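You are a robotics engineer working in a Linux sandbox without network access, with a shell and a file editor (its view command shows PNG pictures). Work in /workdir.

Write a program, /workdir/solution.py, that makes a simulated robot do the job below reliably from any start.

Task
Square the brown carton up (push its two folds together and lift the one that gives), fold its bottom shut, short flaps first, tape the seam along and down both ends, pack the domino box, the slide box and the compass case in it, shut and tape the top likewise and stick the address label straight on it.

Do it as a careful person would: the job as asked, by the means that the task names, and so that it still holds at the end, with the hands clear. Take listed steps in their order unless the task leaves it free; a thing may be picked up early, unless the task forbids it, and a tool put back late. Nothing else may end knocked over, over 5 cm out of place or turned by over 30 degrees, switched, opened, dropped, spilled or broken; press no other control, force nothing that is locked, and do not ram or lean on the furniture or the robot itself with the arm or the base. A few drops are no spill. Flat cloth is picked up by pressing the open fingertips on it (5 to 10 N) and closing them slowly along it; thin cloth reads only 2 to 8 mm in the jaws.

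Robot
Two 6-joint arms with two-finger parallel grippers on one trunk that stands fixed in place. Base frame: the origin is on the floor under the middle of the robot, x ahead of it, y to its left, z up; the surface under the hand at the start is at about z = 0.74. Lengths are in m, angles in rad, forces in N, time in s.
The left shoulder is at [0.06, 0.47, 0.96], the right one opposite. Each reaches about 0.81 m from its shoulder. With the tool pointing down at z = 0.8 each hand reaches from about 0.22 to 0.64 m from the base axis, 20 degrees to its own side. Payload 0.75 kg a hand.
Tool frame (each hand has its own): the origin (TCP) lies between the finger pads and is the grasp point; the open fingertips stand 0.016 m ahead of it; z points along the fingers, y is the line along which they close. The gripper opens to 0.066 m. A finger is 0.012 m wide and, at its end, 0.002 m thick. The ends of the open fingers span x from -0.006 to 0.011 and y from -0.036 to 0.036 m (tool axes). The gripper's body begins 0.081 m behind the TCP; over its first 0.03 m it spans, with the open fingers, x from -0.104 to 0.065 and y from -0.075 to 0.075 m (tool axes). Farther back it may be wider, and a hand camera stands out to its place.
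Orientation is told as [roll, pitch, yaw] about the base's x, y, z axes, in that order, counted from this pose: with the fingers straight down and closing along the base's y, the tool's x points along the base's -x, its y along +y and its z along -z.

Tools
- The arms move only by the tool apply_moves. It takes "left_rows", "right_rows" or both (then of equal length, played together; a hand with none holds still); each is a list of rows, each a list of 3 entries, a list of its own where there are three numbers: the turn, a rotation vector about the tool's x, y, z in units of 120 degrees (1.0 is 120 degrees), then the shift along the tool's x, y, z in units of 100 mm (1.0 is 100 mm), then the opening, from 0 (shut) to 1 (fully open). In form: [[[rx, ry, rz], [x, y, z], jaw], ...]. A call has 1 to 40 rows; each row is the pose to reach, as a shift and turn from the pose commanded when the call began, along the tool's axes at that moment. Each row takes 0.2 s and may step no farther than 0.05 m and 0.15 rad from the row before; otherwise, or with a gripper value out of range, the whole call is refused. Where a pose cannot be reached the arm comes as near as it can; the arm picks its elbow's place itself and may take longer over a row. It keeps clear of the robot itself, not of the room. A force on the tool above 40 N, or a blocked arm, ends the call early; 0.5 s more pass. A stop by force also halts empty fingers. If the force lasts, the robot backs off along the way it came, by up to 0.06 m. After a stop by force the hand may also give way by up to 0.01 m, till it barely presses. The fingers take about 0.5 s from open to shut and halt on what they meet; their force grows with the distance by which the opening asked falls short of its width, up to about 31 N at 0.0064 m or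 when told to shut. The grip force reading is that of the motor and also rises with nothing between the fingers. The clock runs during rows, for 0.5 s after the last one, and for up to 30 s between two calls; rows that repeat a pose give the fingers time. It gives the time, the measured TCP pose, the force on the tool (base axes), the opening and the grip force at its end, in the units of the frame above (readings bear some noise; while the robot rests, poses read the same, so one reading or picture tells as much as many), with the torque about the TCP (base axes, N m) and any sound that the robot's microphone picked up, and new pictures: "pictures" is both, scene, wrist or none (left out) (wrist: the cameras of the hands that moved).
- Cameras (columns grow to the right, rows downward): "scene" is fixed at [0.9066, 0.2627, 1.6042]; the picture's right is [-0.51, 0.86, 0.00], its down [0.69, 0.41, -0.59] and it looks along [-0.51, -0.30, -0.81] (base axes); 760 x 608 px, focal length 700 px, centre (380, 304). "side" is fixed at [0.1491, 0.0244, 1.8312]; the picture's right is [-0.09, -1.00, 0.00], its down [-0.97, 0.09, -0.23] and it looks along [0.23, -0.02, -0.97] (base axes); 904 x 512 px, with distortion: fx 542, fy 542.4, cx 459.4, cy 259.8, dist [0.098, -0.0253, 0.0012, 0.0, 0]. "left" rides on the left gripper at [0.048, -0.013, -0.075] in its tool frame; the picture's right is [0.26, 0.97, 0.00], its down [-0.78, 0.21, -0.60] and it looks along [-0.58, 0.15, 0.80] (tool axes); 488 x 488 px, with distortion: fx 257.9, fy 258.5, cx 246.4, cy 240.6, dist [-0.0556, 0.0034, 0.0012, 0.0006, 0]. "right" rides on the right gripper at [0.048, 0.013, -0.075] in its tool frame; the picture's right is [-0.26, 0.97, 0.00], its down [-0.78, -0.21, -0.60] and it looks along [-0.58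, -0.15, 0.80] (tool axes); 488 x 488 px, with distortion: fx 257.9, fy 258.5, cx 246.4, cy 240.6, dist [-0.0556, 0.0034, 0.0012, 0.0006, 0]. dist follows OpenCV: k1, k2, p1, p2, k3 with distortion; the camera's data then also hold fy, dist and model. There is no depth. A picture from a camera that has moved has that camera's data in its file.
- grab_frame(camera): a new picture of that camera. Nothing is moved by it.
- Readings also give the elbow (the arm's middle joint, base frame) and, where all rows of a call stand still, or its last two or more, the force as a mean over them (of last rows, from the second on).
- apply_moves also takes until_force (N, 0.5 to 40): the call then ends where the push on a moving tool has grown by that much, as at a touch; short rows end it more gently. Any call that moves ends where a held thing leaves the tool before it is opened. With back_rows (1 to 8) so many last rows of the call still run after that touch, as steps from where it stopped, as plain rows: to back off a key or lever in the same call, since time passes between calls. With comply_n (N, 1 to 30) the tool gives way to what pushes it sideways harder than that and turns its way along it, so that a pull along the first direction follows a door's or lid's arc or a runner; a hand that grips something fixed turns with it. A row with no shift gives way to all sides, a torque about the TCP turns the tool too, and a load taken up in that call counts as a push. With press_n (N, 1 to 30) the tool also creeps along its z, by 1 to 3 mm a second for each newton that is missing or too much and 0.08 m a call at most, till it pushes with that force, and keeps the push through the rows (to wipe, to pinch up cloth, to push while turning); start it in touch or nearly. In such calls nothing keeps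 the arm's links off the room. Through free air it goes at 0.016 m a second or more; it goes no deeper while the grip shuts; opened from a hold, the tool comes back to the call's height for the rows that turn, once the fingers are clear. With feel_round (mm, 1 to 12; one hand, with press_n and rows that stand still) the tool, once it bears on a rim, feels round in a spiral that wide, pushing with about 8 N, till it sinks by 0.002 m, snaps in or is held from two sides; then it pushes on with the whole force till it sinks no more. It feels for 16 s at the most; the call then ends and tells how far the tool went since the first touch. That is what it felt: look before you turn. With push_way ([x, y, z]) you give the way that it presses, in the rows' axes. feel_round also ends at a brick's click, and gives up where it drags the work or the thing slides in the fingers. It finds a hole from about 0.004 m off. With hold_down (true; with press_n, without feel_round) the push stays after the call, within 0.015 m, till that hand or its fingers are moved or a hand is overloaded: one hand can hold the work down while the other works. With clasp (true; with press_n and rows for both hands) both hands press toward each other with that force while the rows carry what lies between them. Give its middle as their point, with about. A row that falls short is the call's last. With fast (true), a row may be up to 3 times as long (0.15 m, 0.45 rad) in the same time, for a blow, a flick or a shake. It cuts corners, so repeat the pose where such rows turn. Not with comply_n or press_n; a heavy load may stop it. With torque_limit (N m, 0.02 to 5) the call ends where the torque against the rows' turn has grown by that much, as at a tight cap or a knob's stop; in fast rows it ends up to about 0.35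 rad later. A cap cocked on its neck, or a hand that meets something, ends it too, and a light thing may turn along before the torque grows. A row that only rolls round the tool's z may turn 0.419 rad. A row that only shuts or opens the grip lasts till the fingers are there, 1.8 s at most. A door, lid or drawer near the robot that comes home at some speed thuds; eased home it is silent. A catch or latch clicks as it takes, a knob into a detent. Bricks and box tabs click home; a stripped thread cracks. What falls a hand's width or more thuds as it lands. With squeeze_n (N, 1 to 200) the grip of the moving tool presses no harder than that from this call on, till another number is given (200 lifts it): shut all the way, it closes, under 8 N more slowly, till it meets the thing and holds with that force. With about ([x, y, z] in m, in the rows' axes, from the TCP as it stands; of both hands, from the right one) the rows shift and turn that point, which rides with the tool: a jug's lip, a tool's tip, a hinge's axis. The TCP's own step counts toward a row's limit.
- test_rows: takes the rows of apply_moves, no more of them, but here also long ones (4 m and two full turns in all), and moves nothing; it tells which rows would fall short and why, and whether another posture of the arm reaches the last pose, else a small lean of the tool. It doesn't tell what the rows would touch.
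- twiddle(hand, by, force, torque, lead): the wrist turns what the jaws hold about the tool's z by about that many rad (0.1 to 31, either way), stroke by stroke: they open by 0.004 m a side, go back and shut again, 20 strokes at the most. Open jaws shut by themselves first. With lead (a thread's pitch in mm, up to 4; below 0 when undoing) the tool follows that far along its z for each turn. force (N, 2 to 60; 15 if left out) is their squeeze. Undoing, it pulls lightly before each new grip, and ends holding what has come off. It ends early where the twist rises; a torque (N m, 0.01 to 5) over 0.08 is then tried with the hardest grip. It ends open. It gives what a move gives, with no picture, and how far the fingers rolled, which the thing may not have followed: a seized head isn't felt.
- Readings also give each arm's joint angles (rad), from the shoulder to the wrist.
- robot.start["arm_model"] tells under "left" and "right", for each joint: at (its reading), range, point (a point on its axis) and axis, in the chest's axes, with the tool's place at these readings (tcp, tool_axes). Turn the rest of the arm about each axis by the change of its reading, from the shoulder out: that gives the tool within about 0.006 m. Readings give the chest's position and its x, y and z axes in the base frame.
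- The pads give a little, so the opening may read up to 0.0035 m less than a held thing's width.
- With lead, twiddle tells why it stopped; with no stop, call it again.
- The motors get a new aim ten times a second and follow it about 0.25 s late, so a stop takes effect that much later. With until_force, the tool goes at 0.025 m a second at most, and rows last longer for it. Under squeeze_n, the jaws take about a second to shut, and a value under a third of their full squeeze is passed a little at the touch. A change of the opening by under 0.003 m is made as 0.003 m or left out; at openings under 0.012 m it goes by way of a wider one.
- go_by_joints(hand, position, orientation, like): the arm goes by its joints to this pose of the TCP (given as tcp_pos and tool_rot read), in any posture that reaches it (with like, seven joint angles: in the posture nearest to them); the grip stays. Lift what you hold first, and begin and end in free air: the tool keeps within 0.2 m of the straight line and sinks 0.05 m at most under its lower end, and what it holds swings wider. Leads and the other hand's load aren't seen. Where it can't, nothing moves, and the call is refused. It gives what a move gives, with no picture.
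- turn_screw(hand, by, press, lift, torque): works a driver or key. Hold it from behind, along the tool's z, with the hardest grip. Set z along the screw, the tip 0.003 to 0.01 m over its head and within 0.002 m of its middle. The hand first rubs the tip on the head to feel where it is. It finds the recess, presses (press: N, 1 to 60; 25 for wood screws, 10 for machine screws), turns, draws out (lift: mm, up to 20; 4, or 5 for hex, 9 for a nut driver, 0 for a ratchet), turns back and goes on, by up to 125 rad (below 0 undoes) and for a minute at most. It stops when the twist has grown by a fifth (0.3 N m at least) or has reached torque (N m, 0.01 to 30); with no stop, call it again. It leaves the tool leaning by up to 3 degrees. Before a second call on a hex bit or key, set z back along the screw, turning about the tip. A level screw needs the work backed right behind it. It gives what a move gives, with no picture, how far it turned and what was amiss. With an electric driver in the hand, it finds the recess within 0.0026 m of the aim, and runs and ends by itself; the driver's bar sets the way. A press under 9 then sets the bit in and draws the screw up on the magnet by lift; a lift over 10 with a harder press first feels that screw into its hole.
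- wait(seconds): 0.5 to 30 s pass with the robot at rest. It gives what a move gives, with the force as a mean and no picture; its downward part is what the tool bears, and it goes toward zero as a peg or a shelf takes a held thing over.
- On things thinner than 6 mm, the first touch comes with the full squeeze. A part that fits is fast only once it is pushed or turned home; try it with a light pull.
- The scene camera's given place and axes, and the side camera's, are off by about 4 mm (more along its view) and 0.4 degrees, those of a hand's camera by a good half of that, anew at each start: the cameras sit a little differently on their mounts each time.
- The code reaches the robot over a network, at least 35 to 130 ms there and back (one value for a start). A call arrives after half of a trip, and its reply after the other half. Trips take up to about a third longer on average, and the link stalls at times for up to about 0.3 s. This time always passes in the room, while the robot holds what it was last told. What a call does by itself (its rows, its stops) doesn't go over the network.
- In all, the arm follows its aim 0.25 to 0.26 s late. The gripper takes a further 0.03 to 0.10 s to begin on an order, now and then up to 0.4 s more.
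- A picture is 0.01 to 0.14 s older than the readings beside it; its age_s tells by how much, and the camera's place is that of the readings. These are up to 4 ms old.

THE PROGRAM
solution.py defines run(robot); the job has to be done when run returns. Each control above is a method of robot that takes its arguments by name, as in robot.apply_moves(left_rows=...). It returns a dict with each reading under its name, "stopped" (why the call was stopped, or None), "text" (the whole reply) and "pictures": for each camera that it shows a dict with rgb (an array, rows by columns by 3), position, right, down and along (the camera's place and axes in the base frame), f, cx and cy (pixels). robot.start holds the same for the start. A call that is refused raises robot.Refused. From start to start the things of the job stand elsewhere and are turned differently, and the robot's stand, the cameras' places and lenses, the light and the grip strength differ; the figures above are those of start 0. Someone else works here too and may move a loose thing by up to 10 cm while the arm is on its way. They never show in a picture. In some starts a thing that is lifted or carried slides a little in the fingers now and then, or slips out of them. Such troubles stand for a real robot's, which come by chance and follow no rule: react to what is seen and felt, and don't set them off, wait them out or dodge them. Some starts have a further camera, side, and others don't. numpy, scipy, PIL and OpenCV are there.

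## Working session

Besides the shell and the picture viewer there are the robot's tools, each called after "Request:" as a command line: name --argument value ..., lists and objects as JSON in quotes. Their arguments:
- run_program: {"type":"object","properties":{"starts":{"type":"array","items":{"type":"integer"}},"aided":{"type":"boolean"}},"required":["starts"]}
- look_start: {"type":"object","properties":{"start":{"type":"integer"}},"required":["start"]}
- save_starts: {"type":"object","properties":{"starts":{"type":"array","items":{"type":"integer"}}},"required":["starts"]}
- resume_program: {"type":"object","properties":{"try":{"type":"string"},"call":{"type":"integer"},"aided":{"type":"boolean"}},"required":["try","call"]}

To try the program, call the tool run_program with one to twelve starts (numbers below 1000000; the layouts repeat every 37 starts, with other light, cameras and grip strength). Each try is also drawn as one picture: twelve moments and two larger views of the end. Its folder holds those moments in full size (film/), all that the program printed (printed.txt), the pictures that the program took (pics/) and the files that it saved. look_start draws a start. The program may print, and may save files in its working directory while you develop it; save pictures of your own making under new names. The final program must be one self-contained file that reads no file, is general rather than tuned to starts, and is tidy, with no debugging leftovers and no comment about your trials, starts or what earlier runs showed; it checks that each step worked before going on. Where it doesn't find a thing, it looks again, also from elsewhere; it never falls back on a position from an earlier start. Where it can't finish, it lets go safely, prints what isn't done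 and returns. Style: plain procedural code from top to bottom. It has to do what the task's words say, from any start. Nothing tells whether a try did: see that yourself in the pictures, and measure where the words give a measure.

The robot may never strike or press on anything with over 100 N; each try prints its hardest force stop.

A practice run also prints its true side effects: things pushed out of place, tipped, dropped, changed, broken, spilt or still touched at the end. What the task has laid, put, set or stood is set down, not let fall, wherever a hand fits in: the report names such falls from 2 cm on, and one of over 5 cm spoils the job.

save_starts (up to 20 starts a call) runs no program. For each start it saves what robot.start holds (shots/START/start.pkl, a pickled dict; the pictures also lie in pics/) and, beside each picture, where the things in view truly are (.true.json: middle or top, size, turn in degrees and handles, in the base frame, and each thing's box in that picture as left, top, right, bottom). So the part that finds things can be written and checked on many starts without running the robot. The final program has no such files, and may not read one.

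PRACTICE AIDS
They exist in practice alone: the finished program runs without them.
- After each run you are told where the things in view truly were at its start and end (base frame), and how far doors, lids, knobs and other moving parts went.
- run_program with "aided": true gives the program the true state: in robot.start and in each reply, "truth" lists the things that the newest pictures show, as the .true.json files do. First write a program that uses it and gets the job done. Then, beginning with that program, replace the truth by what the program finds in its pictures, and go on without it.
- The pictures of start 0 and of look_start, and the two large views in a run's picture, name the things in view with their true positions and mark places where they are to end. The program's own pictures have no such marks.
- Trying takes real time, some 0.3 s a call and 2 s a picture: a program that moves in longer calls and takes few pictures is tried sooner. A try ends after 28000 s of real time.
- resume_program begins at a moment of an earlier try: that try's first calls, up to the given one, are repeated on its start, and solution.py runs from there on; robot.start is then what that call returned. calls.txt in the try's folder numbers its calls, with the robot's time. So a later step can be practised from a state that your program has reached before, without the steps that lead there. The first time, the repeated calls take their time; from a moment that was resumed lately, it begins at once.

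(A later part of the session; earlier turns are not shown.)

Request:
run_program --starts '[22,25,30,34,10,2,4,6,8,14]' --aided true

```text
start 22: the program ran to its end; ended at 1242 s after 854 calls; force stops 0; side effects: none; picture: runs/085_start22/film.png
truly, at the start (base frame, m): brown carton middle [0.45, 0.167, 0.742], turned -90.0 degrees; domino box middle [0.3, 0.352, 0.758], turned -110.0 degrees; brown carton inside top [0.408, 0.167, 0.818], turned -90.0 degrees; slide box middle [0.422, 0.347, 0.758], turned -145.0 degrees; compass case middle [0.365, -0.365, 0.755], turned 26.0 degrees; address label middle [0.526, 0.408, 0.815], turned -90.0 degrees; brown carton left bottom flap middle [0.368, 0.203, 0.748], turned to 0.0 degrees (shut 90.0, open 0.0); brown carton back bottom flap middle [0.364, 0.018, 0.751], turned to 0.0 degrees (shut 90.0, open 0.0); brown carton right bottom flap middle [0.368, -0.018, 0.744], turned to -0.0 degrees (shut 90.0, open 0.0); brown carton front bottom flap middle [0.364, 0.167, 0.742], turned to 0.0 degrees (shut 90.0, open 0.0); brown carton left wall middle [0.45, 0.203, 0.748], turned to 2.0 degrees (shut 90.0, open 0.0); label feeder middle [0.561, 0.407, 0.777], turned -90.0 degrees; brown carton back wall middle [0.45, 0.018, 0.751], turned to 178.0 degrees (shut 90.0, open 0.0); brown carton right wall middle [0.45, -0.018, 0.744], turned to 2.0 degrees (shut 90.0, open 0.0); brown carton left top flap middle [0.532, 0.203, 0.748], turned to 0.0 degrees (shut 90.0, open 0.0); blue tape gun middle [0.454, -0.204, 0.769], turned 10.0 degrees
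truly, at the end (base frame, m): brown carton middle [0.39, 0.076, 0.79], turned -23.0 degrees; address label middle [0.378, 0.038, 0.84], turned -115.0 degrees; label feeder middle [0.561, 0.408, 0.777], turned -90.0 degrees
truly, parts that move: brown carton left bottom flap turns from 90 (shut) to 0 (open) degrees: 0 at the start, 0 to 103.7 on the way, 89.7 at the end; brown carton back bottom flap turns from 90 (shut) to 0 (open) degrees: 0 at the start, -2.7 to 90.3 on the way, 90 at the end; brown carton right bottom flap turns from 90 (shut) to 0 (open) degrees: -0 at the start, -0 to 116.5 on the way, 89.7 at the end; brown carton front bottom flap turns from 90 (shut) to 0 (open) degrees: 0 at the start, -5.3 to 90.3 on the way, 90 at the end; brown carton left wall turns from 90 (shut) to 0 (open) degrees: 2 at the start, 2 to 135 on the way, 88.6 at the end; brown carton back wall turns from 90 (shut) to 0 (open) degrees: 178 at the start, 45 to 178 on the way, 91.4 at the end; brown carton right wall turns from 90 (shut) to 0 (open) degrees: 2 at the start, 2 to 135 on the way, 88.6 at the end; brown carton left top flap turns from 90 (shut) to 0 (open) degrees: 0 at the start, 0 to 108 on the way, 90 at the end

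start 25: the program ran to its end; ended at 1208 s after 877 calls; force stops 0; side effects: none; picture: runs/085_start25/film.png
truly, at the start (base frame, m): brown carton middle [0.5, 0.167, 0.742], turned -90.0 degrees; domino box middle [0.415, 0.445, 0.758], turned 1.0 degrees; brown carton inside top [0.458, 0.167, 0.818], turned -90.0 degrees; slide box middle [0.398, 0.338, 0.758], turned 44.0 degrees; compass case middle [0.491, -0.374, 0.755], turned -151.0 degrees; address label middle [0.576, 0.408, 0.815], turned -90.0 degrees; brown carton back bottom flap middle [0.414, 0.018, 0.751], turned to 0.0 degrees (shut 90.0, open 0.0); brown carton front bottom flap middle [0.414, 0.167, 0.742], turned to 0.0 degrees (shut 90.0, open 0.0); brown carton back wall middle [0.5, 0.018, 0.751], turned to 178.0 degrees (shut 90.0, open 0.0); brown carton left bottom flap middle [0.418, 0.203, 0.748], turned to 0.0 degrees (shut 90.0, open 0.0); brown carton left wall middle [0.5, 0.203, 0.748], turned to 2.0 degrees (shut 90.0, open 0.0); brown carton back top flap middle [0.586, 0.018, 0.751], turned to 0.0 degrees (shut 90.0, open 0.0); blue tape gun middle [0.504, -0.204, 0.769], turned 10.0 degrees; brown carton front top flap middle [0.586, 0.167, 0.742], turned to 0.0 degrees (shut 90.0, open 0.0); brown carton left top flap middle [0.582, 0.203, 0.748], turned to 0.0 degrees (shut 90.0, open 0.0); label feeder middle [0.611, 0.407, 0.777], turned -90.0 degrees
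truly, at the end (base frame, m): brown carton middle [0.393, 0.057, 0.79], turned -24.0 degrees; address label middle [0.38, 0.021, 0.84], turned -113.0 degrees
truly, parts that move: brown carton back bottom flap turns from 90 (shut) to 0 (open) degrees: 0 at the start, -3.9 to 90.3 on the way, 90 at the end; brown carton front bottom flap turns from 90 (shut) to 0 (open) degrees: 0 at the start, -5.9 to 90.3 on the way, 90 at the end; brown carton back wall turns from 90 (shut) to 0 (open) degrees: 178 at the start, 45 to 178 on the way, 91.4 at the end; brown carton left bottom flap turns from 90 (shut) to 0 (open) degrees: 0 at the start, 0 to 110.9 on the way, 89.7 at the end; brown carton left wall turns from 90 (shut) to 0 (open) degrees: 2 at the start, 2 to 135 on the way, 88.6 at the end; brown carton back top flap turns from 90 (shut) to 0 (open) degrees: 0 at the start, -6.2 to 90.3 on the way, 90.2 at the end; brown carton front top flap turns from 90 (shut) to 0 (open) degrees: 0 at the start, -1.7 to 90.3 on the way, 90.3 at the end; brown carton left top flap turns from 90 (shut) to 0 (open) degrees: 0 at the start, 0 to 103.5 on the way, 90 at the end

start 30: the program ran to its end; ended at 469 s after 337 calls; force stops 1, the hardest at 40 N; side effects: none; picture: runs/085_start30/film.png
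truly, at the start (base frame, m): brown carton middle [0.489, 0.117, 0.742], turned -97.0 degrees; domino box middle [0.327, 0.371, 0.758], turned 84.0 degrees; brown carton inside top [0.447, 0.122, 0.818], turned -97.0 degrees; slide box middle [0.295, 0.232, 0.758], turned -89.0 degrees; compass case middle [0.447, -0.384, 0.755], turned -91.0 degrees; address label middle [0.451, 0.402, 0.815], turned -106.0 degrees; label feeder middle [0.486, 0.393, 0.777], turned -106.0 degrees; yellow t-shirt middle [0.522, -0.792, 0.742], its own corners (two of the hem, then the upper outer ends) [[0.299, -0.97, 0.742], [0.281, -0.638, 0.742], [0.623, -0.534, 0.743], [0.65, -1.038, 0.743]], the middle of its top edge [0.724, -0.781, 0.742], 100% lying open; brown carton left bottom flap middle [0.411, 0.162, 0.748], turned to 0.0 degrees (shut 90.0, open 0.0); brown carton front bottom flap middle [0.403, 0.128, 0.742], turned to 0.0 degrees (shut 90.0, open 0.0); brown carton left wall middle [0.493, 0.152, 0.748], turned to 2.0 degrees (shut 90.0, open 0.0); brown carton left top flap middle [0.575, 0.143, 0.748], turned to 0.0 degrees (shut 90.0, open 0.0); brown carton front top flap middle [0.574, 0.107, 0.742], turned to 0.0 degrees (shut 90.0, open 0.0); brown carton back bottom flap middle [0.385, -0.021, 0.751], turned to 0.0 degrees (shut 90.0, open 0.0); blue tape gun middle [0.461, -0.245, 0.769], turned 8.0 degrees; brown carton back wall middle [0.471, -0.031, 0.751], turned to 178.0 degrees (shut 90.0, open 0.0)
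truly, at the end (base frame, m): brown carton middle [0.344, -0.081, 0.864], turned -65.0 degrees; domino box middle [0.327, 0.371, 0.758], turned 84.0 degrees; brown carton inside top [0.414, -0.049, 0.906], turned -65.0 degrees; slide box middle [0.295, 0.232, 0.758], turned -89.0 degrees; compass case middle [0.447, -0.384, 0.755], turned -91.0 degrees; address label middle [0.451, 0.402, 0.815], turned -106.0 degrees; brown carton left bottom flap middle [0.371, 0.045, 0.946], turned to 3.0 degrees (shut 90.0, open 0.0); brown carton front bottom flap middle [0.345, -0.081, 0.95], turned to 1.5 degrees (shut 90.0, open 0.0); brown carton right bottom flap middle [0.451, -0.124, 0.922], turned to 69.1 degrees (shut 90.0, open 0.0); brown carton back bottom flap middle [0.494, -0.027, 0.95], turned to -8.1 degrees (shut 90.0, open 0.0); brown carton left wall middle [0.37, 0.046, 0.864], turned to 84.8 degrees (shut 90.0, open 0.0); brown carton right wall middle [0.463, -0.157, 0.864], turned to 84.8 degrees (shut 90.0, open 0.0); brown carton back wall middle [0.489, -0.03, 0.864], turned to 95.2 degrees (shut 90.0, open 0.0); brown carton left top flap middle [0.37, 0.046, 0.782], turned to 0.0 degrees (shut 90.0, open 0.0); brown carton front top flap middle [0.344, -0.081, 0.778], turned to -0.3 degrees (shut 90.0, open 0.0); brown carton right top flap middle [0.463, -0.157, 0.782], turned to -0.0 degrees (shut 90.0, open 0.0)
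truly, parts that move: brown carton left bottom flap turns from 90 (shut) to 0 (open) degrees: 0 at the start, 0 to 3.4 on the way, 3 at the end; brown carton front bottom flap turns from 90 (shut) to 0 (open) degrees: 0 at the start, -6 to 2.6 on the way, 1.5 at the end; brown carton left wall turns from 90 (shut) to 0 (open) degrees: 2 at the start, 2 to 135 on the way, 84.8 at the end; brown carton left top flap turns from 90 (shut) to 0 (open) degrees: 0 at the start, 0 to 0 on the way, 0 at the end; brown carton front top flap turns from 90 (shut) to 0 (open) degrees: 0 at the start, -1.3 to 1.1 on the way, -0.3 at the end; brown carton back bottom flap turns from 90 (shut) to 0 (open) degrees: 0 at the start, -8.1 to 0.1 on the way, -8.1 at the end; brown carton back wall turns from 90 (shut) to 0 (open) degrees: 178 at the start, 45 to 178 on the way, 95.2 at the end; brown carton right bottom flap turns from 90 (shut) to 0 (open) degrees: -0 at the start, -0 to 114.8 on the way, 69.1 at the end
Trouble: stopped in row 19 (right hand): the force on the tool passed its limit at 40 N (the readings are from after the stop); the commanded pose is now the measured one
Trouble: the left arm does not reach
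Trouble: the left arm does not reach
Trouble: the left arm does not reach
Trouble: the left arm does not reach
Trouble: the left arm does not reach
FAIL Failed('too many mishaps')

start 34: the program ran to its end; ended at 1157 s after 781 calls; force stops 0; side effects: none; picture: runs/085_start34/film.png
truly, at the start (base frame, m): brown carton middle [0.45, 0.068, 0.742], turned -90.0 degrees; domino box middle [0.367, 0.368, 0.758], turned -2.0 degrees; brown carton inside top [0.408, 0.068, 0.818], turned -90.0 degrees; slide box middle [0.328, 0.248, 0.758], turned 160.0 degrees; compass case middle [0.431, -0.482, 0.755], turned -152.0 degrees; address label middle [0.525, 0.308, 0.815], turned -90.0 degrees; brown carton back bottom flap middle [0.364, -0.082, 0.751], turned to 0.0 degrees (shut 90.0, open 0.0); label feeder middle [0.561, 0.308, 0.777], turned -90.0 degrees; brown carton back wall middle [0.45, -0.082, 0.751], turned to 178.0 degrees (shut 90.0, open 0.0); brown carton front bottom flap middle [0.364, 0.068, 0.742], turned to 0.0 degrees (shut 90.0, open 0.0); brown carton left bottom flap middle [0.368, 0.103, 0.748], turned to 0.0 degrees (shut 90.0, open 0.0); brown carton left wall middle [0.45, 0.103, 0.748], turned to 2.0 degrees (shut 90.0, open 0.0); brown carton back top flap middle [0.536, -0.082, 0.751], turned to 0.0 degrees (shut 90.0, open 0.0); brown carton front top flap middle [0.536, 0.068, 0.742], turned to 0.0 degrees (shut 90.0, open 0.0); brown carton left top flap middle [0.532, 0.103, 0.748], turned to 0.0 degrees (shut 90.0, open 0.0); blue tape gun middle [0.454, -0.303, 0.769], turned 10.0 degrees
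truly, at the end (base frame, m): brown carton middle [0.395, 0.053, 0.79], turned -24.0 degrees; address label middle [0.38, 0.017, 0.84], turned -114.0 degrees; blue tape gun middle [0.455, -0.316, 0.769], turned 0.0 degrees; label feeder middle [0.561, 0.308, 0.777], turned -90.0 degrees
truly, parts that move: brown carton back bottom flap turns from 90 (shut) to 0 (open) degrees: 0 at the start, -1.7 to 90.3 on the way, 90 at the end; brown carton back wall turns from 90 (shut) to 0 (open) degrees: 178 at the start, 45 to 178 on the way, 91.1 at the end; brown carton front bottom flap turns from 90 (shut) to 0 (open) degrees: 0 at the start, -5.6 to 90.3 on the way, 90 at the end; brown carton left bottom flap turns from 90 (shut) to 0 (open) degrees: 0 at the start, 0 to 108.4 on the way, 89.7 at the end; brown carton left wall turns from 90 (shut) to 0 (open) degrees: 2 at the start, 2 to 135 on the way, 88.9 at the end; brown carton back top flap turns from 90 (shut) to 0 (open) degrees: 0 at the start, -5.7 to 90.3 on the way, 90.1 at the end; brown carton front top flap turns from 90 (shut) to 0 (open) degrees: 0 at the start, -1.6 to 90.3 on the way, 90.3 at the end; brown carton left top flap turns from 90 (shut) to 0 (open) degrees: 0 at the start, 0 to 107 on the way, 90 at the end
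Trouble: an arm does not reach

start 10: the program ran to its end; ended at 453 s after 354 calls; force stops 1, the hardest at 44 N; side effects: lot carton back is still touched; picture: runs/085_start10/film.png
truly, at the start (base frame, m): brown carton middle [0.367, 0.112, 0.742], turned -82.0 degrees; domino box middle [0.392, 0.441, 0.758], turned 22.0 degrees; brown carton inside top [0.325, 0.106, 0.818], turned -82.0 degrees; slide box middle [0.47, 0.323, 0.758], turned -11.0 degrees; compass case middle [0.432, -0.369, 0.755], turned -165.0 degrees; address label middle [0.594, 0.331, 0.815], turned -59.0 degrees; brown carton back wall middle [0.388, -0.037, 0.751], turned to 178.0 degrees (shut 90.0, open 0.0); brown carton back bottom flap middle [0.303, -0.049, 0.751], turned to 0.0 degrees (shut 90.0, open 0.0); brown carton right bottom flap middle [0.312, -0.083, 0.744], turned to -0.0 degrees (shut 90.0, open 0.0); brown carton back top flap middle [0.474, -0.024, 0.751], turned to 0.0 degrees (shut 90.0, open 0.0); brown carton front bottom flap middle [0.281, 0.099, 0.742], turned to 0.0 degrees (shut 90.0, open 0.0); brown carton left wall middle [0.362, 0.147, 0.748], turned to 2.0 degrees (shut 90.0, open 0.0); brown carton left bottom flap middle [0.28, 0.135, 0.748], turned to 0.0 degrees (shut 90.0, open 0.0); brown carton front top flap middle [0.452, 0.124, 0.742], turned to 0.0 degrees (shut 90.0, open 0.0); blue tape gun middle [0.446, -0.216, 0.769], turned 9.0 degrees; brown carton left top flap middle [0.443, 0.158, 0.748], turned to 0.0 degrees (shut 90.0, open 0.0)
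truly, at the end (base frame, m): brown carton middle [0.548, 0.072, 0.786], turned -90.0 degrees; domino box middle [0.392, 0.441, 0.758], turned 22.0 degrees; brown carton inside top [0.535, 0.069, 0.873], turned -90.0 degrees; slide box middle [0.337, 0.319, 0.758], turned -11.0 degrees; compass case middle [0.432, -0.369, 0.755], turned -165.0 degrees; address label middle [0.594, 0.331, 0.815], turned -59.0 degrees; brown carton right wall middle [0.548, -0.113, 0.781], turned to 2.0 degrees (shut 90.0, open 0.0); brown carton left wall middle [0.551, 0.107, 0.794], turned to 2.0 degrees (shut 90.0, open 0.0); blue tape gun middle [0.436, -0.241, 0.769], turned 9.0 degrees; brown carton right bottom flap middle [0.47, -0.113, 0.81], turned to 0.3 degrees (shut 90.0, open 0.0); brown carton back wall middle [0.55, -0.078, 0.789], turned to 178.0 degrees (shut 90.0, open 0.0); brown carton left bottom flap middle [0.473, 0.107, 0.822], turned to 0.2 degrees (shut 90.0, open 0.0); brown carton right top flap middle [0.625, -0.112, 0.754], turned to 1.8 degrees (shut 90.0, open 0.0); brown carton left top flap middle [0.629, 0.108, 0.766], turned to -1.4 degrees (shut 90.0, open 0.0); brown carton back bottom flap middle [0.469, -0.078, 0.818], turned to 0.1 degrees (shut 90.0, open 0.0); brown carton front bottom flap middle [0.467, 0.072, 0.816], turned to -0.1 degrees (shut 90.0, open 0.0)
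truly, parts that move: brown carton back wall turns from 90 (shut) to 0 (open) degrees: 178 at the start, 175.5 to 178 on the way, 178 at the end; brown carton back bottom flap turns from 90 (shut) to 0 (open) degrees: 0 at the start, 0 to 0.4 on the way, 0.1 at the end; brown carton right bottom flap turns from 90 (shut) to 0 (open) degrees: -0 at the start, -0.4 to 0.3 on the way, 0.3 at the end; brown carton back top flap turns from 90 (shut) to 0 (open) degrees: 0 at the start, -1.6 to 0.2 on the way, -1.3 at the end; brown carton front bottom flap turns from 90 (shut) to 0 (open) degrees: 0 at the start, -0.1 to 0.1 on the way, -0.1 at the end; brown carton left wall turns from 90 (shut) to 0 (open) degrees: 2 at the start, 2 to 4.5 on the way, 2 at the end; brown carton left bottom flap turns from 90 (shut) to 0 (open) degrees: 0 at the start, 0 to 0.2 on the way, 0.2 at the end; brown carton front top flap turns from 90 (shut) to 0 (open) degrees: 0 at the start, 0 to 1.3 on the way, 1.3 at the end
Trouble: stopped in row 1 (left hand): the force on the tool passed its limit at 44 N (the readings are from after the stop); the commanded pose is now the measured one
Trouble: stopped in row 12 (right hand): the arm was blocked (hand on something outside); the commanded pose is now the measured one
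Trouble: a hand has come down on something
Trouble: a hand has come down on something
Trouble: a hand has come down on something
Trouble: a hand has come down on something
FAIL Failed('too many mishaps')

start 2: the program ran to its end; ended at 1643 s after 1124 calls; force stops 0; side effects: lot gun is still touched; picture: runs/085_start2/film.png
truly, at the start (base frame, m): brown carton middle [0.353, 0.15, 0.742], turned -88.0 degrees; domino box middle [0.363, 0.446, 0.758], turned 27.0 degrees; brown carton inside top [0.311, 0.148, 0.818], turned -88.0 degrees; slide box middle [0.329, 0.318, 0.758], turned -177.0 degrees; compass case middle [0.358, -0.398, 0.755], turned -28.0 degrees; address label middle [0.476, 0.358, 0.815], turned -90.0 degrees; brown carton back bottom flap middle [0.274, -0.004, 0.751], turned to 0.0 degrees (shut 90.0, open 0.0); brown carton back wall middle [0.36, 0.0, 0.751], turned to 178.0 degrees (shut 90.0, open 0.0); label feeder middle [0.511, 0.357, 0.777], turned -90.0 degrees; brown carton back top flap middle [0.446, 0.004, 0.751], turned to 0.0 degrees (shut 90.0, open 0.0); brown carton front bottom flap middle [0.267, 0.146, 0.742], turned to 0.0 degrees (shut 90.0, open 0.0); brown carton left bottom flap middle [0.269, 0.181, 0.748], turned to 0.0 degrees (shut 90.0, open 0.0); brown carton left wall middle [0.352, 0.185, 0.748], turned to 2.0 degrees (shut 90.0, open 0.0); brown carton left top flap middle [0.434, 0.189, 0.748], turned to 0.0 degrees (shut 90.0, open 0.0); brown carton front top flap middle [0.44, 0.154, 0.742], turned to 0.0 degrees (shut 90.0, open 0.0); blue tape gun middle [0.404, -0.254, 0.769], turned 10.0 degrees
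truly, at the end (base frame, m): brown carton middle [0.385, 0.058, 0.79], turned -23.0 degrees; address label middle [0.371, 0.024, 0.84], turned -114.0 degrees; blue tape gun middle [0.527, -0.465, 0.769], turned 6.0 degrees; yellow t-shirt middle [0.471, -0.792, 0.742], its own corners (two of the hem, then the upper outer ends) [[0.249, -0.971, 0.742], [0.231, -0.638, 0.742], [0.573, -0.534, 0.743], [0.599, -1.038, 0.743]], the middle of its top edge [0.674, -0.782, 0.742], 100% lying open; label feeder middle [0.511, 0.357, 0.777], turned -90.0 degrees; brown carton back wall middle [0.327, -0.085, 0.79], turned to 91.1 degrees (shut 90.0, open 0.0); brown carton right wall middle [0.459, -0.058, 0.79], turned to 88.9 degrees (shut 90.0, open 0.0)
truly, parts that move: brown carton back bottom flap turns from 90 (shut) to 0 (open) degrees: 0 at the start, -1.5 to 90.3 on the way, 90 at the end; brown carton back wall turns from 90 (shut) to 0 (open) degrees: 178 at the start, 45 to 178 on the way, 91.1 at the end; brown carton back top flap turns from 90 (shut) to 0 (open) degrees: 0 at the start, -5.9 to 90.3 on the way, 90.1 at the end; brown carton front bottom flap turns from 90 (shut) to 0 (open) degrees: 0 at the start, -5.3 to 90.3 on the way, 90 at the end; brown carton left bottom flap turns from 90 (shut) to 0 (open) degrees: 0 at the start, 0 to 107.2 on the way, 89.7 at the end; brown carton left wall turns from 90 (shut) to 0 (open) degrees: 2 at the start, 2 to 135 on the way, 88.9 at the end; brown carton left top flap turns from 90 (shut) to 0 (open) degrees: 0 at the start, 0 to 104.6 on the way, 90 at the end; brown carton front top flap turns from 90 (shut) to 0 (open) degrees: 0 at the start, -1.3 to 90.3 on the way, 90.3 at the end
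Trouble: stopped in row 3 (right hand): the held thing left the tool; the commanded pose is now the measured one
Trouble: an arm does not reach
Trouble: an arm does not reach
Trouble: an arm does not reach
Trouble: an arm does not reach
Trouble: an arm does not reach
Trouble: an arm does not reach
FAIL Failed('too many mishaps')

start 4: the program ran to its end; ended at 1296 s after 955 calls; force stops 0; side effects: none; picture: runs/085_start4/film.png
truly, at the start (base frame, m): brown carton middle [0.435, 0.027, 0.742], turned -118.0 degrees; domino box middle [0.356, 0.363, 0.758], turned -173.0 degrees; brown carton inside top [0.398, 0.047, 0.818], turned -118.0 degrees; slide box middle [0.336, 0.265, 0.758], turned 23.0 degrees; compass case middle [0.359, -0.44, 0.755], turned 19.0 degrees; address label middle [0.474, 0.298, 0.815], turned -99.0 degrees; brown carton back wall middle [0.364, -0.105, 0.751], turned to 178.0 degrees (shut 90.0, open 0.0); brown carton back bottom flap middle [0.288, -0.064, 0.751], turned to 0.0 degrees (shut 90.0, open 0.0); brown carton back top flap middle [0.441, -0.145, 0.751], turned to 0.0 degrees (shut 90.0, open 0.0); brown carton front bottom flap middle [0.359, 0.068, 0.742], turned to 0.0 degrees (shut 90.0, open 0.0); brown carton left wall middle [0.452, 0.058, 0.748], turned to 2.0 degrees (shut 90.0, open 0.0); brown carton left bottom flap middle [0.379, 0.097, 0.748], turned to 0.0 degrees (shut 90.0, open 0.0); label feeder middle [0.509, 0.293, 0.777], turned -99.0 degrees; brown carton front top flap middle [0.511, -0.013, 0.742], turned to 0.0 degrees (shut 90.0, open 0.0); brown carton left top flap middle [0.524, 0.02, 0.748], turned to 0.0 degrees (shut 90.0, open 0.0); blue tape gun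 middle [0.475, -0.272, 0.769], turned 9.0 degrees
truly, at the end (base frame, m): brown carton middle [0.392, 0.056, 0.79], turned -24.0 degrees; address label middle [0.374, 0.021, 0.84], turned -114.0 degrees; label feeder middle [0.509, 0.293, 0.777], turned -99.0 degrees; blue tape gun middle [0.477, -0.275, 0.769], turned 6.0 degrees
truly, parts that move: brown carton back wall turns from 90 (shut) to 0 (open) degrees: 178 at the start, 45 to 178 on the way, 91.4 at the end; brown carton back bottom flap turns from 90 (shut) to 0 (open) degrees: 0 at the start, -2.2 to 90.3 on the way, 90 at the end; brown carton back top flap turns from 90 (shut) to 0 (open) degrees: 0 at the start, -4.7 to 90.3 on the way, 90.1 at the end; brown carton front bottom flap turns from 90 (shut) to 0 (open) degrees: 0 at the start, -5.5 to 90.3 on the way, 90 at the end; brown carton left wall turns from 90 (shut) to 0 (open) degrees: 2 at the start, 2 to 135 on the way, 88.6 at the end; brown carton left bottom flap turns from 90 (shut) to 0 (open) degrees: 0 at the start, 0 to 107.5 on the way, 89.7 at the end; brown carton front top flap turns from 90 (shut) to 0 (open) degrees: 0 at the start, -1.3 to 90.3 on the way, 90.3 at the end; brown carton left top flap turns from 90 (shut) to 0 (open) degrees: 0 at the start, 0 to 103 on the way, 90 at the end
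Trouble: an arm does not reach

start 6: the program ran to its end; ended at 228 s after 156 calls; force stops 0; side effects: none; picture: runs/085_start6/film.png
truly, at the start (base frame, m): brown carton middle [0.377, 0.137, 0.742], turned -89.0 degrees; domino box middle [0.297, 0.487, 0.758], turned 138.0 degrees; brown carton inside top [0.335, 0.137, 0.818], turned -89.0 degrees; slide box middle [0.274, 0.357, 0.758], turned -32.0 degrees; compass case middle [0.433, -0.373, 0.755], turned -38.0 degrees; address label middle [0.502, 0.394, 0.815], turned -111.0 degrees; brown carton back bottom flap middle [0.293, -0.014, 0.751], turned to 0.0 degrees (shut 90.0, open 0.0); brown carton back wall middle [0.38, -0.012, 0.751], turned to 178.0 degrees (shut 90.0, open 0.0); brown carton front bottom flap middle [0.291, 0.136, 0.742], turned to 0.0 degrees (shut 90.0, open 0.0); brown carton left bottom flap middle [0.294, 0.171, 0.748], turned to 0.0 degrees (shut 90.0, open 0.0); brown carton back top flap middle [0.466, -0.011, 0.751], turned to 0.0 degrees (shut 90.0, open 0.0); brown carton left wall middle [0.377, 0.173, 0.748], turned to 2.0 degrees (shut 90.0, open 0.0); label feeder middle [0.535, 0.381, 0.777], turned -111.0 degrees; brown carton front top flap middle [0.464, 0.139, 0.742], turned to 0.0 degrees (shut 90.0, open 0.0); blue tape gun middle [0.408, -0.203, 0.769], turned 10.0 degrees; brown carton left top flap middle [0.459, 0.174, 0.748], turned to 0.0 degrees (shut 90.0, open 0.0)
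truly, at the end (base frame, m): brown carton middle [0.377, 0.137, 0.742], turned -89.0 degrees; domino box middle [0.297, 0.487, 0.758], turned 138.0 degrees; brown carton inside top [0.335, 0.137, 0.818], turned -89.0 degrees; slide box middle [0.274, 0.357, 0.758], turned -32.0 degrees; compass case middle [0.433, -0.373, 0.755], turned -38.0 degrees; address label middle [0.502, 0.394, 0.815], turned -111.0 degrees; brown carton left bottom flap middle [0.294, 0.171, 0.748], turned to 0.0 degrees (shut 90.0, open 0.0); brown carton right wall middle [0.38, -0.048, 0.744], turned to 2.0 degrees (shut 90.0, open 0.0); brown carton right bottom flap middle [0.298, -0.049, 0.744], turned to -0.0 degrees (shut 90.0, open 0.0); brown carton front bottom flap middle [0.291, 0.136, 0.742], turned to 0.0 degrees (shut 90.0, open 0.0); brown carton left wall middle [0.377, 0.173, 0.748], turned to 2.0 degrees (shut 90.0, open 0.0); brown carton back wall middle [0.38, -0.012, 0.751], turned to 178.0 degrees (shut 90.0, open 0.0); blue tape gun middle [0.408, -0.203, 0.769], turned 10.0 degrees; brown carton back bottom flap middle [0.293, -0.014, 0.751], turned to 0.0 degrees (shut 90.0, open 0.0); brown carton right top flap middle [0.462, -0.046, 0.744], turned to -0.0 degrees (shut 90.0, open 0.0); brown carton back top flap middle [0.466, -0.011, 0.751], turned to 0.0 degrees (shut 90.0, open 0.0)
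truly, parts that move: brown carton back bottom flap turns from 90 (shut) to 0 (open) degrees: 0 at the start, 0 to 0 on the way, 0 at the end; brown carton back wall turns from 90 (shut) to 0 (open) degrees: 178 at the start, 178 to 178 on the way, 178 at the end; brown carton front bottom flap turns from 90 (shut) to 0 (open) degrees: 0 at the start, 0 to 0 on the way, 0 at the end; brown carton left bottom flap turns from 90 (shut) to 0 (open) degrees: 0 at the start, 0 to 0 on the way, 0 at the end; brown carton back top flap turns from 90 (shut) to 0 (open) degrees: 0 at the start, 0 to 0 on the way, 0 at the end; brown carton left wall turns from 90 (shut) to 0 (open) degrees: 2 at the start, 2 to 2 on the way, 2 at the end; brown carton front top flap turns from 90 (shut) to 0 (open) degrees: 0 at the start, 0 to 0 on the way, 0 at the end; brown carton left top flap turns from 90 (shut) to 0 (open) degrees: 0 at the start, 0 to 0 on the way, 0 at the end
Trouble: there is no free place for the compass case
Trouble: there is no free place for the compass case
Trouble: there is no free place for the compass case
Trouble: there is no free place for the compass case
Trouble: there is no free place for the compass case
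Trouble: there is no free place for the compass case
FAIL Failed('too many mishaps')

start 8: the program ran to its end; ended at 492 s after 382 calls; force stops 0; side effects: none; picture: runs/085_start8/film.png
truly, at the start (base frame, m): brown carton middle [0.469, 0.084, 0.742], turned -91.0 degrees; domino box middle [0.444, 0.315, 0.758], turned -117.0 degrees; brown carton inside top [0.427, 0.084, 0.818], turned -91.0 degrees; slide box middle [0.338, 0.247, 0.758], turned -75.0 degrees; compass case middle [0.607, -0.453, 0.755], turned 128.0 degrees; address label middle [0.592, 0.336, 0.815], turned -94.0 degrees; brown carton back bottom flap middle [0.381, -0.065, 0.751], turned to 0.0 degrees (shut 90.0, open 0.0); brown carton back wall middle [0.467, -0.066, 0.751], turned to 178.0 degrees (shut 90.0, open 0.0); brown carton front bottom flap middle [0.382, 0.085, 0.742], turned to 0.0 degrees (shut 90.0, open 0.0); brown carton left bottom flap middle [0.387, 0.12, 0.748], turned to 0.0 degrees (shut 90.0, open 0.0); brown carton back top flap middle [0.554, -0.067, 0.751], turned to 0.0 degrees (shut 90.0, open 0.0); brown carton left wall middle [0.469, 0.119, 0.748], turned to 2.0 degrees (shut 90.0, open 0.0); brown carton front top flap middle [0.555, 0.083, 0.742], turned to 0.0 degrees (shut 90.0, open 0.0); blue tape gun middle [0.488, -0.29, 0.769], turned 14.0 degrees; brown carton left top flap middle [0.551, 0.118, 0.748], turned to 0.0 degrees (shut 90.0, open 0.0); label feeder middle [0.628, 0.334, 0.777], turned -94.0 degrees
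truly, at the end (base frame, m): brown carton middle [0.35, -0.091, 0.864], turned -68.0 degrees; domino box middle [0.444, 0.315, 0.758], turned -117.0 degrees; brown carton inside top [0.421, -0.061, 0.906], turned -68.0 degrees; slide box middle [0.316, 0.254, 0.758], turned 10.0 degrees; compass case middle [0.585, -0.451, 0.755], turned 127.0 degrees; address label middle [0.592, 0.336, 0.815], turned -94.0 degrees; brown carton right bottom flap middle [0.453, -0.135, 0.923], turned to 67.5 degrees (shut 90.0, open 0.0); brown carton front bottom flap middle [0.351, -0.09, 0.95], turned to 1.2 degrees (shut 90.0, open 0.0); brown carton right wall middle [0.465, -0.169, 0.864], turned to 86.9 degrees (shut 90.0, open 0.0); blue tape gun middle [0.488, -0.29, 0.769], turned 14.0 degrees
truly, parts that move: brown carton back bottom flap turns from 90 (shut) to 0 (open) degrees: 0 at the start, -1.3 to 0 on the way, -1.3 at the end; brown carton back wall turns from 90 (shut) to 0 (open) degrees: 178 at the start, 45 to 178 on the way, 93.1 at the end; brown carton front bottom flap turns from 90 (shut) to 0 (open) degrees: 0 at the start, -5.2 to 5.7 on the way, 1.2 at the end; brown carton left bottom flap turns from 90 (shut) to 0 (open) degrees: 0 at the start, 0 to 40.1 on the way, 20.7 at the end; brown carton back top flap turns from 90 (shut) to 0 (open) degrees: 0 at the start, 0 to 1.4 on the way, 1.4 at the end; brown carton left wall turns from 90 (shut) to 0 (open) degrees: 2 at the start, 2 to 135 on the way, 86.9 at the end; brown carton front top flap turns from 90 (shut) to 0 (open) degrees: 0 at the start, -1.4 to 1.1 on the way, -1.1 at the end; brown carton left top flap turns from 90 (shut) to 0 (open) degrees: 0 at the start, 0 to 0 on the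 way, -0 at the end
Trouble: stopped in row 24 (right hand): the arm was blocked; the commanded pose is now the measured one
Trouble: the left arm does not reach
Trouble: the left arm does not reach
Trouble: the left arm does not reach
Trouble: the left arm does not reach
Trouble: the left arm does not reach
FAIL Failed('too many mishaps')

start 14: the program ran to its end; ended at 1233 s after 895 calls; force stops 0; side effects: none; picture: runs/085_start14/film.png
truly, at the start (base frame, m): brown carton middle [0.443, 0.168, 0.742], turned -97.0 degrees; domino box middle [0.419, 0.459, 0.758], turned -40.0 degrees; brown carton inside top [0.401, 0.173, 0.818], turned -97.0 degrees; slide box middle [0.424, 0.337, 0.758], turned -4.0 degrees; compass case middle [0.523, -0.332, 0.755], turned 85.0 degrees; address label middle [0.615, 0.385, 0.815], turned -83.0 degrees; brown carton back bottom flap middle [0.339, 0.029, 0.751], turned to 0.0 degrees (shut 90.0, open 0.0); brown carton back wall middle [0.425, 0.019, 0.751], turned to 178.0 degrees (shut 90.0, open 0.0); brown carton left bottom flap middle [0.366, 0.213, 0.748], turned to 0.0 degrees (shut 90.0, open 0.0); brown carton left wall middle [0.447, 0.203, 0.748], turned to 2.0 degrees (shut 90.0, open 0.0); brown carton back top flap middle [0.511, 0.008, 0.751], turned to 0.0 degrees (shut 90.0, open 0.0); brown carton right top flap middle [0.502, -0.026, 0.744], turned to -0.0 degrees (shut 90.0, open 0.0); label feeder middle [0.65, 0.39, 0.777], turned -83.0 degrees; brown carton front bottom flap middle [0.357, 0.178, 0.742], turned to 0.0 degrees (shut 90.0, open 0.0); brown carton left top flap middle [0.529, 0.193, 0.748], turned to 0.0 degrees (shut 90.0, open 0.0); blue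 tape gun middle [0.48, -0.184, 0.769], turned 6.0 degrees
truly, at the end (base frame, m): brown carton middle [0.387, 0.059, 0.79], turned -23.0 degrees; address label middle [0.371, 0.023, 0.84], turned -113.0 degrees
truly, parts that move: brown carton back bottom flap turns from 90 (shut) to 0 (open) degrees: 0 at the start, -4.9 to 90.3 on the way, 90 at the end; brown carton back wall turns from 90 (shut) to 0 (open) degrees: 178 at the start, 45 to 178 on the way, 91.4 at the end; brown carton left bottom flap turns from 90 (shut) to 0 (open) degrees: 0 at the start, 0 to 104.9 on the way, 89.7 at the end; brown carton left wall turns from 90 (shut) to 0 (open) degrees: 2 at the start, 2 to 135 on the way, 88.6 at the end; brown carton back top flap turns from 90 (shut) to 0 (open) degrees: 0 at the start, -6 to 90.3 on the way, 90.1 at the end; brown carton right top flap turns from 90 (shut) to 0 (open) degrees: -0 at the start, -0 to 110.9 on the way, 90 at the end; brown carton front bottom flap turns from 90 (shut) to 0 (open) degrees: 0 at the start, -5.6 to 90.3 on the way, 90 at the end; brown carton left top flap turns from 90 (shut) to 0 (open) degrees: 0 at the start, 0 to 106.8 on the way, 90 at the end
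```

```bash
cd /workdir/runs; for d in 085_*; do echo "== $d"; grep -E "^TROUBLE|  IN |CUT|SHORT|GRIP" $d/log.txt | cut -c1-190 | awk '!s[substr($0,11)]++' | tr '\n' ';' | sed 's/  */ /g'; echo; done
```

```text
== 085_start10
 GRIP slide box 0.0544 18.5;TROUBLE 0 stopped in row 1 (left hand): the force on the tool passed its limit at 44 N (the readings @ square_up:1661 settle:952 #163;TROUBLE 1 stopped in row 12 (right hand): the arm was blocked (hand on something outside); the comma @ square_up:1662 open_folds:1632 press:1619 #216;TROUBLE 2 a hand has come down on something @ square_up:1661 settle:948 #247;TROUBLE 3 a hand has come down on something @ square_up:1661 settle:948 #278;TROUBLE 4 a hand has come down on something @ square_up:1661 settle:948 #313;TROUBLE 5 a hand has come down on something @ square_up:1661 settle:948 #348;
== 085_start14
 GRIP compass case 0.0547 13.2; SHORT [15. 8. 16.] [ 5. -4. 1.] 0.003; GRIP compass case 0.0547 13.7; GRIP compass case 0.0547 12.9; CUT 21 0 6; GRIP domino box 0.0508 18.1; IN domino box 0.21; GRIP slide box 0.0545 17.3; IN slide box 0.13; GRIP compass case 0.055 12.6; IN compass case 0.14; SHORT [-0. -3. 4.] [ 1. -1. 0.] 0.0028;
== 085_start2
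 GRIP compass case 0.0547 11.4; SHORT [18. 9. 16.] [ 8. -7. 1.] 0.0029; CUT 21 0 6;TROUBLE 0 stopped in row 3 (right hand): the held thing left the tool; the commanded pose is now the @ tape_seam:2154 put_gun:2021 #385; CUT 29 0 7; GRIP domino box 0.0511 17.0; IN domino box 0.21; GRIP slide box 0.0545 17.3; IN slide box 0.11; GRIP compass case 0.0547 12.8; IN compass case 0.14; SHORT [ 1. -3. 4.] [ 1. -0. 2.] 0.0029;TROUBLE 0 an arm does not reach @ tidy_up:2311 shift_gun:1460 #957;TROUBLE 1 an arm does not reach @ tidy_up:2311 shift_gun:1460 #989;TROUBLE 2 an arm does not reach @ tidy_up:2311 shift_gun:1460 #1021;TROUBLE 3 an arm does not reach @ tidy_up:2311 shift_gun:1460 #1053;TROUBLE 4 an arm does not reach @ tidy_up:2311 shift_gun:1460 #1086;TROUBLE 5 an arm does not reach @ tidy_up:2311 shift_gun:1460 #1118;
== 085_start22
 GRIP compass case 0.0549 11.2; SHORT [17. 7. 15.] [ 6. -5. 0.] 0.0029; CUT 38 0 6; GRIP compass case 0.0549 10.7; GRIP domino box 0.0508 19.0; IN domino box 0.2; GRIP slide box 0.0545 19.6; IN slide box 0.13; GRIP compass case 0.0549 11.1; IN compass case 0.14; SHORT [ 0. -3. 5.] [ 1. -1. 1.] 0.0026;
== 085_start25
 GRIP slide box 0.0545 20.9; SHORT [17. 8. 17.] [ 6. -5. 1.] 0.003; CUT 21 0 6; GRIP domino box 0.0508 20.8; IN domino box 0.2; GRIP slide box 0.0545 21.2; IN slide box 0.16; GRIP compass case 0.0551 11.5; IN compass case 0.15; SHORT [ 0. -3. 5.] [ 0. -0. -0.] 0.0026;
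== 085_start30
 SHORT [30. 26. 3.] [ 14. -12. 1.] 0.003;TROUBLE 0 stopped in row 19 (right hand): the force on the tool passed its limit at 40 N (the readin @ shut_flaps:1839 fold_other_flaps:1803 #231;TROUBLE 1 the left arm does not reach @ shut_flaps:1834 fold_first_flap:1742 meet_carton:1251 prepare:1740 enter:979 #251;TROUBLE 2 the left arm does not reach @ shut_flaps:1834 fold_first_flap:1742 meet_carton:1251 prepare:1740 enter:979 #271;TROUBLE 3 the left arm does not reach @ shut_flaps:1834 fold_first_flap:1742 meet_carton:1251 prepare:1740 enter:979 #291;TROUBLE 4 the left arm does not reach @ shut_flaps:1834 fold_first_flap:1742 meet_carton:1251 prepare:1740 enter:979 #311;TROUBLE 5 the left arm does not reach @ shut_flaps:1834 fold_first_flap:1742 meet_carton:1251 prepare:1740 enter:979 #331;
== 085_start34
TROUBLE 0 an arm does not reach @ shut_flaps:1834 fold_first_flap:1763 grip:328 #162; SHORT [13. 6. 15.] [ 6. -4. 1.] 0.0027; CUT 38 0 6; GRIP domino box 0.051 18.8; IN domino box 0.16; GRIP slide box 0.0545 18.6; IN slide box 0.09; GRIP compass case 0.0551 11.4; IN compass case 0.13; SHORT [-0. -4. 5.] [ 0. -1. 1.] 0.0027;
== 085_start4
 SHORT [12. 6. 15.] [ 6. -5. 1.] 0.003;TROUBLE 0 an arm does not reach @ tape_seam:2153 lay_tape:2137 tape_far_end:2073 roll_to:2035 #348; CUT 21 0 6; GRIP domino box 0.051 20.6; IN domino box 0.17; GRIP slide box 0.0543 20.7; IN slide box 0.13; GRIP compass case 0.0552 11.7; IN compass case 0.14; SHORT [ 1. -2. 6.] [ 1. -1. -0.] 0.0033;
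== 085_start6
TROUBLE 0 there is no free place for the compass case @ make_room:1515 clear_zone:1507 free_place:1385 #60;TROUBLE 1 there is no free place for the compass case @ make_room:1515 clear_zone:1507 free_place:1385 #78;TROUBLE 2 there is no free place for the compass case @ make_room:1515 clear_zone:1507 free_place:1385 #96;TROUBLE 3 there is no free place for the compass case @ make_room:1515 clear_zone:1507 free_place:1385 #114;TROUBLE 4 there is no free place for the compass case @ make_room:1515 clear_zone:1507 free_place:1385 #132;TROUBLE 5 there is no free place for the compass case @ make_room:1515 clear_zone:1507 free_place:1385 #150;
== 085_start8
 GRIP compass case 0.055 12.2; GRIP slide box 0.0544 18.2; SHORT [28. 20. 17.] [ 9. -8. 1.] 0.0029;TROUBLE 0 stopped in row 24 (right hand): the arm was blocked; the commanded pose is now the measure @ shut_flaps:1839 fold_other_flaps:1803 #216;TROUBLE 1 the left arm does not reach @ shut_flaps:1834 fold_first_flap:1742 meet_carton:1251 prepare:1740 enter:979 #248;TROUBLE 2 the left arm does not reach @ shut_flaps:1834 fold_first_flap:1742 meet_carton:1251 prepare:1740 enter:979 #280;TROUBLE 3 the left arm does not reach @ shut_flaps:1834 fold_first_flap:1742 meet_carton:1251 prepare:1740 enter:979 #312;TROUBLE 4 the left arm does not reach @ shut_flaps:1834 fold_first_flap:1742 meet_carton:1251 prepare:1740 enter:979 #344;TROUBLE 5 the left arm does not reach @ shut_flaps:1834 fold_first_flap:1742 meet_carton:1251 prepare:1740 enter:979 #376;
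```

```bash
cd /workdir/runs; awk '/STEP 4/{f=1} f' 085_start30/log.txt | grep -v "flap [0-9]\|THING\|  T " | cut -c1-230 | head -32; echo ======; awk '/STEP 4/{f=1} f' 085_start8/log.txt | grep -v "flap [0-9]\|THING\|  T " | cut -c1-230 | head -28
```

```text
STEP 4 standing it up done t=260 real 39 
== MARK 5 192
  FIT [ 0.379 -0.012  0.864] yaw -90 81,-1,1,-0,1,1,0,-1,-0 0.69 92/137 109/137 27/21 109/171 err [ 2 -1  0] dev [1 1 1]
     C [0.303, -0.017, 0.864] yaw -90.0 tilt 90 corner 81 81 bottom 0,0,0,0 top 1,?,0,0
     C [0.313, -0.014, 0.864] yaw -86.0 tilt 90 corner 87 87 bottom -2,112,-2,0 top -1,-0,?,0
     C [0.312, -0.014, 0.864] yaw -87.0 tilt 90 corner 87 87 bottom -2,69,-2,0 top 0,-0,?,0
  FIT [ 0.388 -0.016  0.864] yaw -87 87,-1,71,-2,1,0,-0,-1,-0 0.73 125/189 155/173 84/107 136/196 err [ 1 -1  0] dev [1 1 1]
  FIT [ 0.388 -0.016  0.864] yaw -87 87,-1,71,-2,1,0,-0,-1,-0 0.72 124/189 150/173 83/107 134/196 err [ 1 -1  0] dev [1 1 1]
  enter left fold_other_flaps 0.21 1
  enter right fold_other_flaps 0.45 1
  FIT [ 0.387 -0.016  0.864] yaw -87 87,-1,70,-2,1,0,-0,-0,0 0.68 105/155 146/167 24/33 19/56 err [1 0 0] dev [1 1 1]
  SHORT [30. 26.  3.] [ 14. -12.   1.] 0.003
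     C [0.339, -0.028, 0.864] yaw -96.0 tilt 90 corner 87 87 bottom -6,81,-4,3 top 1,-0,?,0
#230 t=336 | r [ 0.372 -0.14 0.954] e[ 49 -31 37] r[ 6.3 -33.2 1.4] F[ 4 -1 7] w3.6 g33 STOP stopped in row 19 (right hand): the force on the tool passed its limit at 40 N (the readings are from after th
TROUBLE 0 stopped in row 19 (right hand): the force on the tool passed its limit at 40 N (the readin @ shut_flaps:1839 fold_other_flaps:1803 #231
     C [0.349, -0.047, 0.897] yaw -85.0 tilt 104 corner 87 87 bottom 2,83,-8,3 top -0,-0,?,0
  FIT [ 0.397 -0.02   0.865] yaw -83 82,-1,65,-2,0,0,-0,-0,0 0.11 28/191 19/167 13/156 10/122 err [-17  41   1] dev [34 33  2]
  FIT [ 0.417 -0.058  0.863] yaw -65 85,2,70,-9,3,-0,-0,-0,-0 0.68 92/149 136/176 104/129 94/151 err [ 2 -1 -1] dev [1 1 1]
  FIT [ 0.416 -0.057  0.863] yaw -65 85,2,0,-9,4,0,-0,-0,0 0.61 80/135 122/177 80/121 81/141 err [ 4 -5  2] dev [10 28 21]
  FIT [ 0.417 -0.058  0.863] yaw -65 85,2,70,-9,3,-0,-0,-0,-0 0.70 91/150 142/176 106/128 97/151 err [ 2 -1 -1] dev [1 1 1]
  FIT [ 0.416 -0.058  0.863] yaw -65 85,4,91,26,85,-0,-0,-0,-0 0.46 65/98 97/187 55/148 56/144 err [ 1 -7 -8] dev [19 28 27]
  FIT [ 0.416 -0.058  0.863] yaw -65 85,55,90,53,86,0,-0,-0,-0 0.37 65/138 87/205 46/150 50/152 err [  3  -6 -12] dev [33 29 23]
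  FIT [ 0.417 -0.057  0.863] yaw -65 85,87,90,93,90,-0,-0,-0,0 0.43 81/173 101/191 54/146 55/140 err [  3  -6 -19] dev [40 29 22]
  FIT [ 0.417 -0.058  0.864] yaw -65 85,2,71,-9,4,-0,-0,-1,-0 0.71 94/150 145/176 103/127 99/152 err [ 2 -1 -1] dev [1 1 1]
  enter left fold_first_flap -inf 0
TROUBLE 1 the left arm does not reach @ shut_flaps:1834 fold_first_flap:1742 meet_carton:1251 prepare:1740 enter:979 #251
     C [0.344, -0.081, 0.864] yaw -65.0 tilt 90 corner 85 85 bottom 2,69,-8,3 top -0,-0,?,0
  FIT [ 0.417 -0.058  0.864] yaw -65 85,1,71,-9,4,-0,-0,-1,-0 0.70 84/141 141/178 114/149 107/147 err [ 2 -1  0] dev [1 1 1]
  FIT [ 0.417 -0.058  0.864] yaw -65 85,1,71,-9,4,-0,-0,-1,-0 0.70 82/140 139/177 114/149 105/146 err [ 2 -1  0] dev [1 1 1]
  enter left fold_first_flap -inf 0
TROUBLE 2 the left arm does not reach @ shut_flaps:1834 fold_first_flap:1742 meet_carton:1251 prepare:1740 enter:979 #271
     C [0.344, -0.081, 0.864] yaw -65.0 tilt 90 corner 85 85 bottom 2,69,-8,3 top -0,-0,?,0
======
STEP 4 standing it up done t=245 real 41 
== MARK 5 175
  FIT [ 0.378 -0.011  0.865] yaw -90 83,-1,-0,-0,1,1,0,-1,-0 0.72 85/112 118/158 21/22 122/171 err [ 1 -1  1] dev [0 0 0]
     C [0.302, -0.019, 0.864] yaw -90.0 tilt 90 corner 83 83 bottom 0,0,0,0 top 0,?,0,0
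     C [0.306, -0.018, 0.864] yaw -88.0 tilt 90 corner 87 87 bottom -1,111,-0,0 top -0,0,?,0
     C [0.306, -0.018, 0.864] yaw -88.0 tilt 90 corner 87 87 bottom -1,68,-0,0 top -0,0,?,0
  FIT [ 0.382 -0.017  0.864] yaw -88 87,-1,69,-1,3,0,0,-1,0 0.77 123/143 72/89 88/106 145/196 err [1 0 0] dev [1 1 1]
  FIT [ 0.382 -0.017  0.864] yaw -88 87,-1,69,-1,3,0,0,-0,1 0.77 122/143 76/89 85/106 146/196 err [2 0 0] dev [1 2 1]
  enter left fold_other_flaps 0.2 1
  enter right fold_other_flaps 0.45 0
  FIT [ 0.382 -0.017  0.864] yaw -88 88,1,68,0,0,0,0,-0,0 0.78 118/130 36/40 26/38 25/36 err [2 1 0] dev [2 1 1]
  SHORT [28. 20. 17.] [ 9. -8.  1.] 0.0029
     C [0.326, -0.028, 0.864] yaw -96.0 tilt 90 corner 87 87 bottom -5,84,-1,40 top -0,0,?,0
#215 t=324 | r [ 0.364 -0.13 0.955] e[ 46 -24 37] r[ 10.5 -20.9 1.3] F[ 7 -2 15] w8.3 g22 STOP stopped in row 24 (right hand): the arm was blocked; the commanded pose is now the measured one
TROUBLE 0 stopped in row 24 (right hand): the arm was blocked; the commanded pose is now the measure @ shut_flaps:1839 fold_other_flaps:1803 #216
     C [0.335, -0.052, 0.911] yaw -85.0 tilt 114 corner 92 92 bottom 5,104,-1,36 top -1,-1,?,0
  FIT [ 0.373 -0.013  0.864] yaw -93 69,3,67,-6,-1,0,0,-0,0 0.14 25/139 19/153 21/126 14/142 err [-44  60   0] dev [53 66  2]
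  FIT [ 0.422 -0.064  0.864] yaw -68 87,1,69,-2,2,-0,0,-0,0 0.63 133/190 51/83 87/128 84/144 err [1 2 0] dev [ 3 10  2]
  FIT [ 0.422 -0.064  0.864] yaw -68 87,1,0,-2,1,-0,1,-0,0 0.51 115/214 47/84 59/120 71/135 err [ 3 -3  3] dev [11 30 19]
  FIT [ 0.422 -0.064  0.864] yaw -68 87,1,69,-2,2,-0,0,-0,0 0.63 135/191 49/84 89/128 85/144 err [1 2 0] dev [ 3 10  2]
  FIT [ 0.422 -0.064  0.863] yaw -68 87,27,89,27,88,-0,0,-0,0 0.44 94/168 41/107 46/96 43/120 err [ 2 -3 -9] dev [17 20 26]
  FIT [ 0.422 -0.064  0.864] yaw -68 87,54,90,58,90,-0,0,-0,0 0.34 86/190 38/135 48/140 46/149 err [  2  -3 -12] dev [31 19 23]
  FIT [ 0.422 -0.064  0.864] yaw -68 87,89,90,91,90,0,0,-0,0 0.38 100/206 45/144 52/129 47/145 err [  2  -3 -18] dev [36 20 21]
  FIT [ 0.422 -0.064  0.864] yaw -68 87,1,69,-1,24,-0,0,-0,0 0.68 149/190 48/80 100/124 84/143 err [1 0 0] dev [1 1 1]
  enter left fold_first_flap -inf 0
TROUBLE 1 the left arm does not reach @ shut_flaps:1834 fold_first_flap:1742 meet_carton:1251 prepare:1740 enter:979 #248
     C [0.35, -0.091, 0.864] yaw -68.0 tilt 90 corner ? 87 bottom 1,68,?,? top ?,?,?,?
  FIT [ 0.422 -0.064  0.864] yaw -68 87,1,69,-2,24,-1,0,-0,0 0.71 131/166 57/93 93/116 104/148 err [1 0 0] dev [1 1 1]
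```

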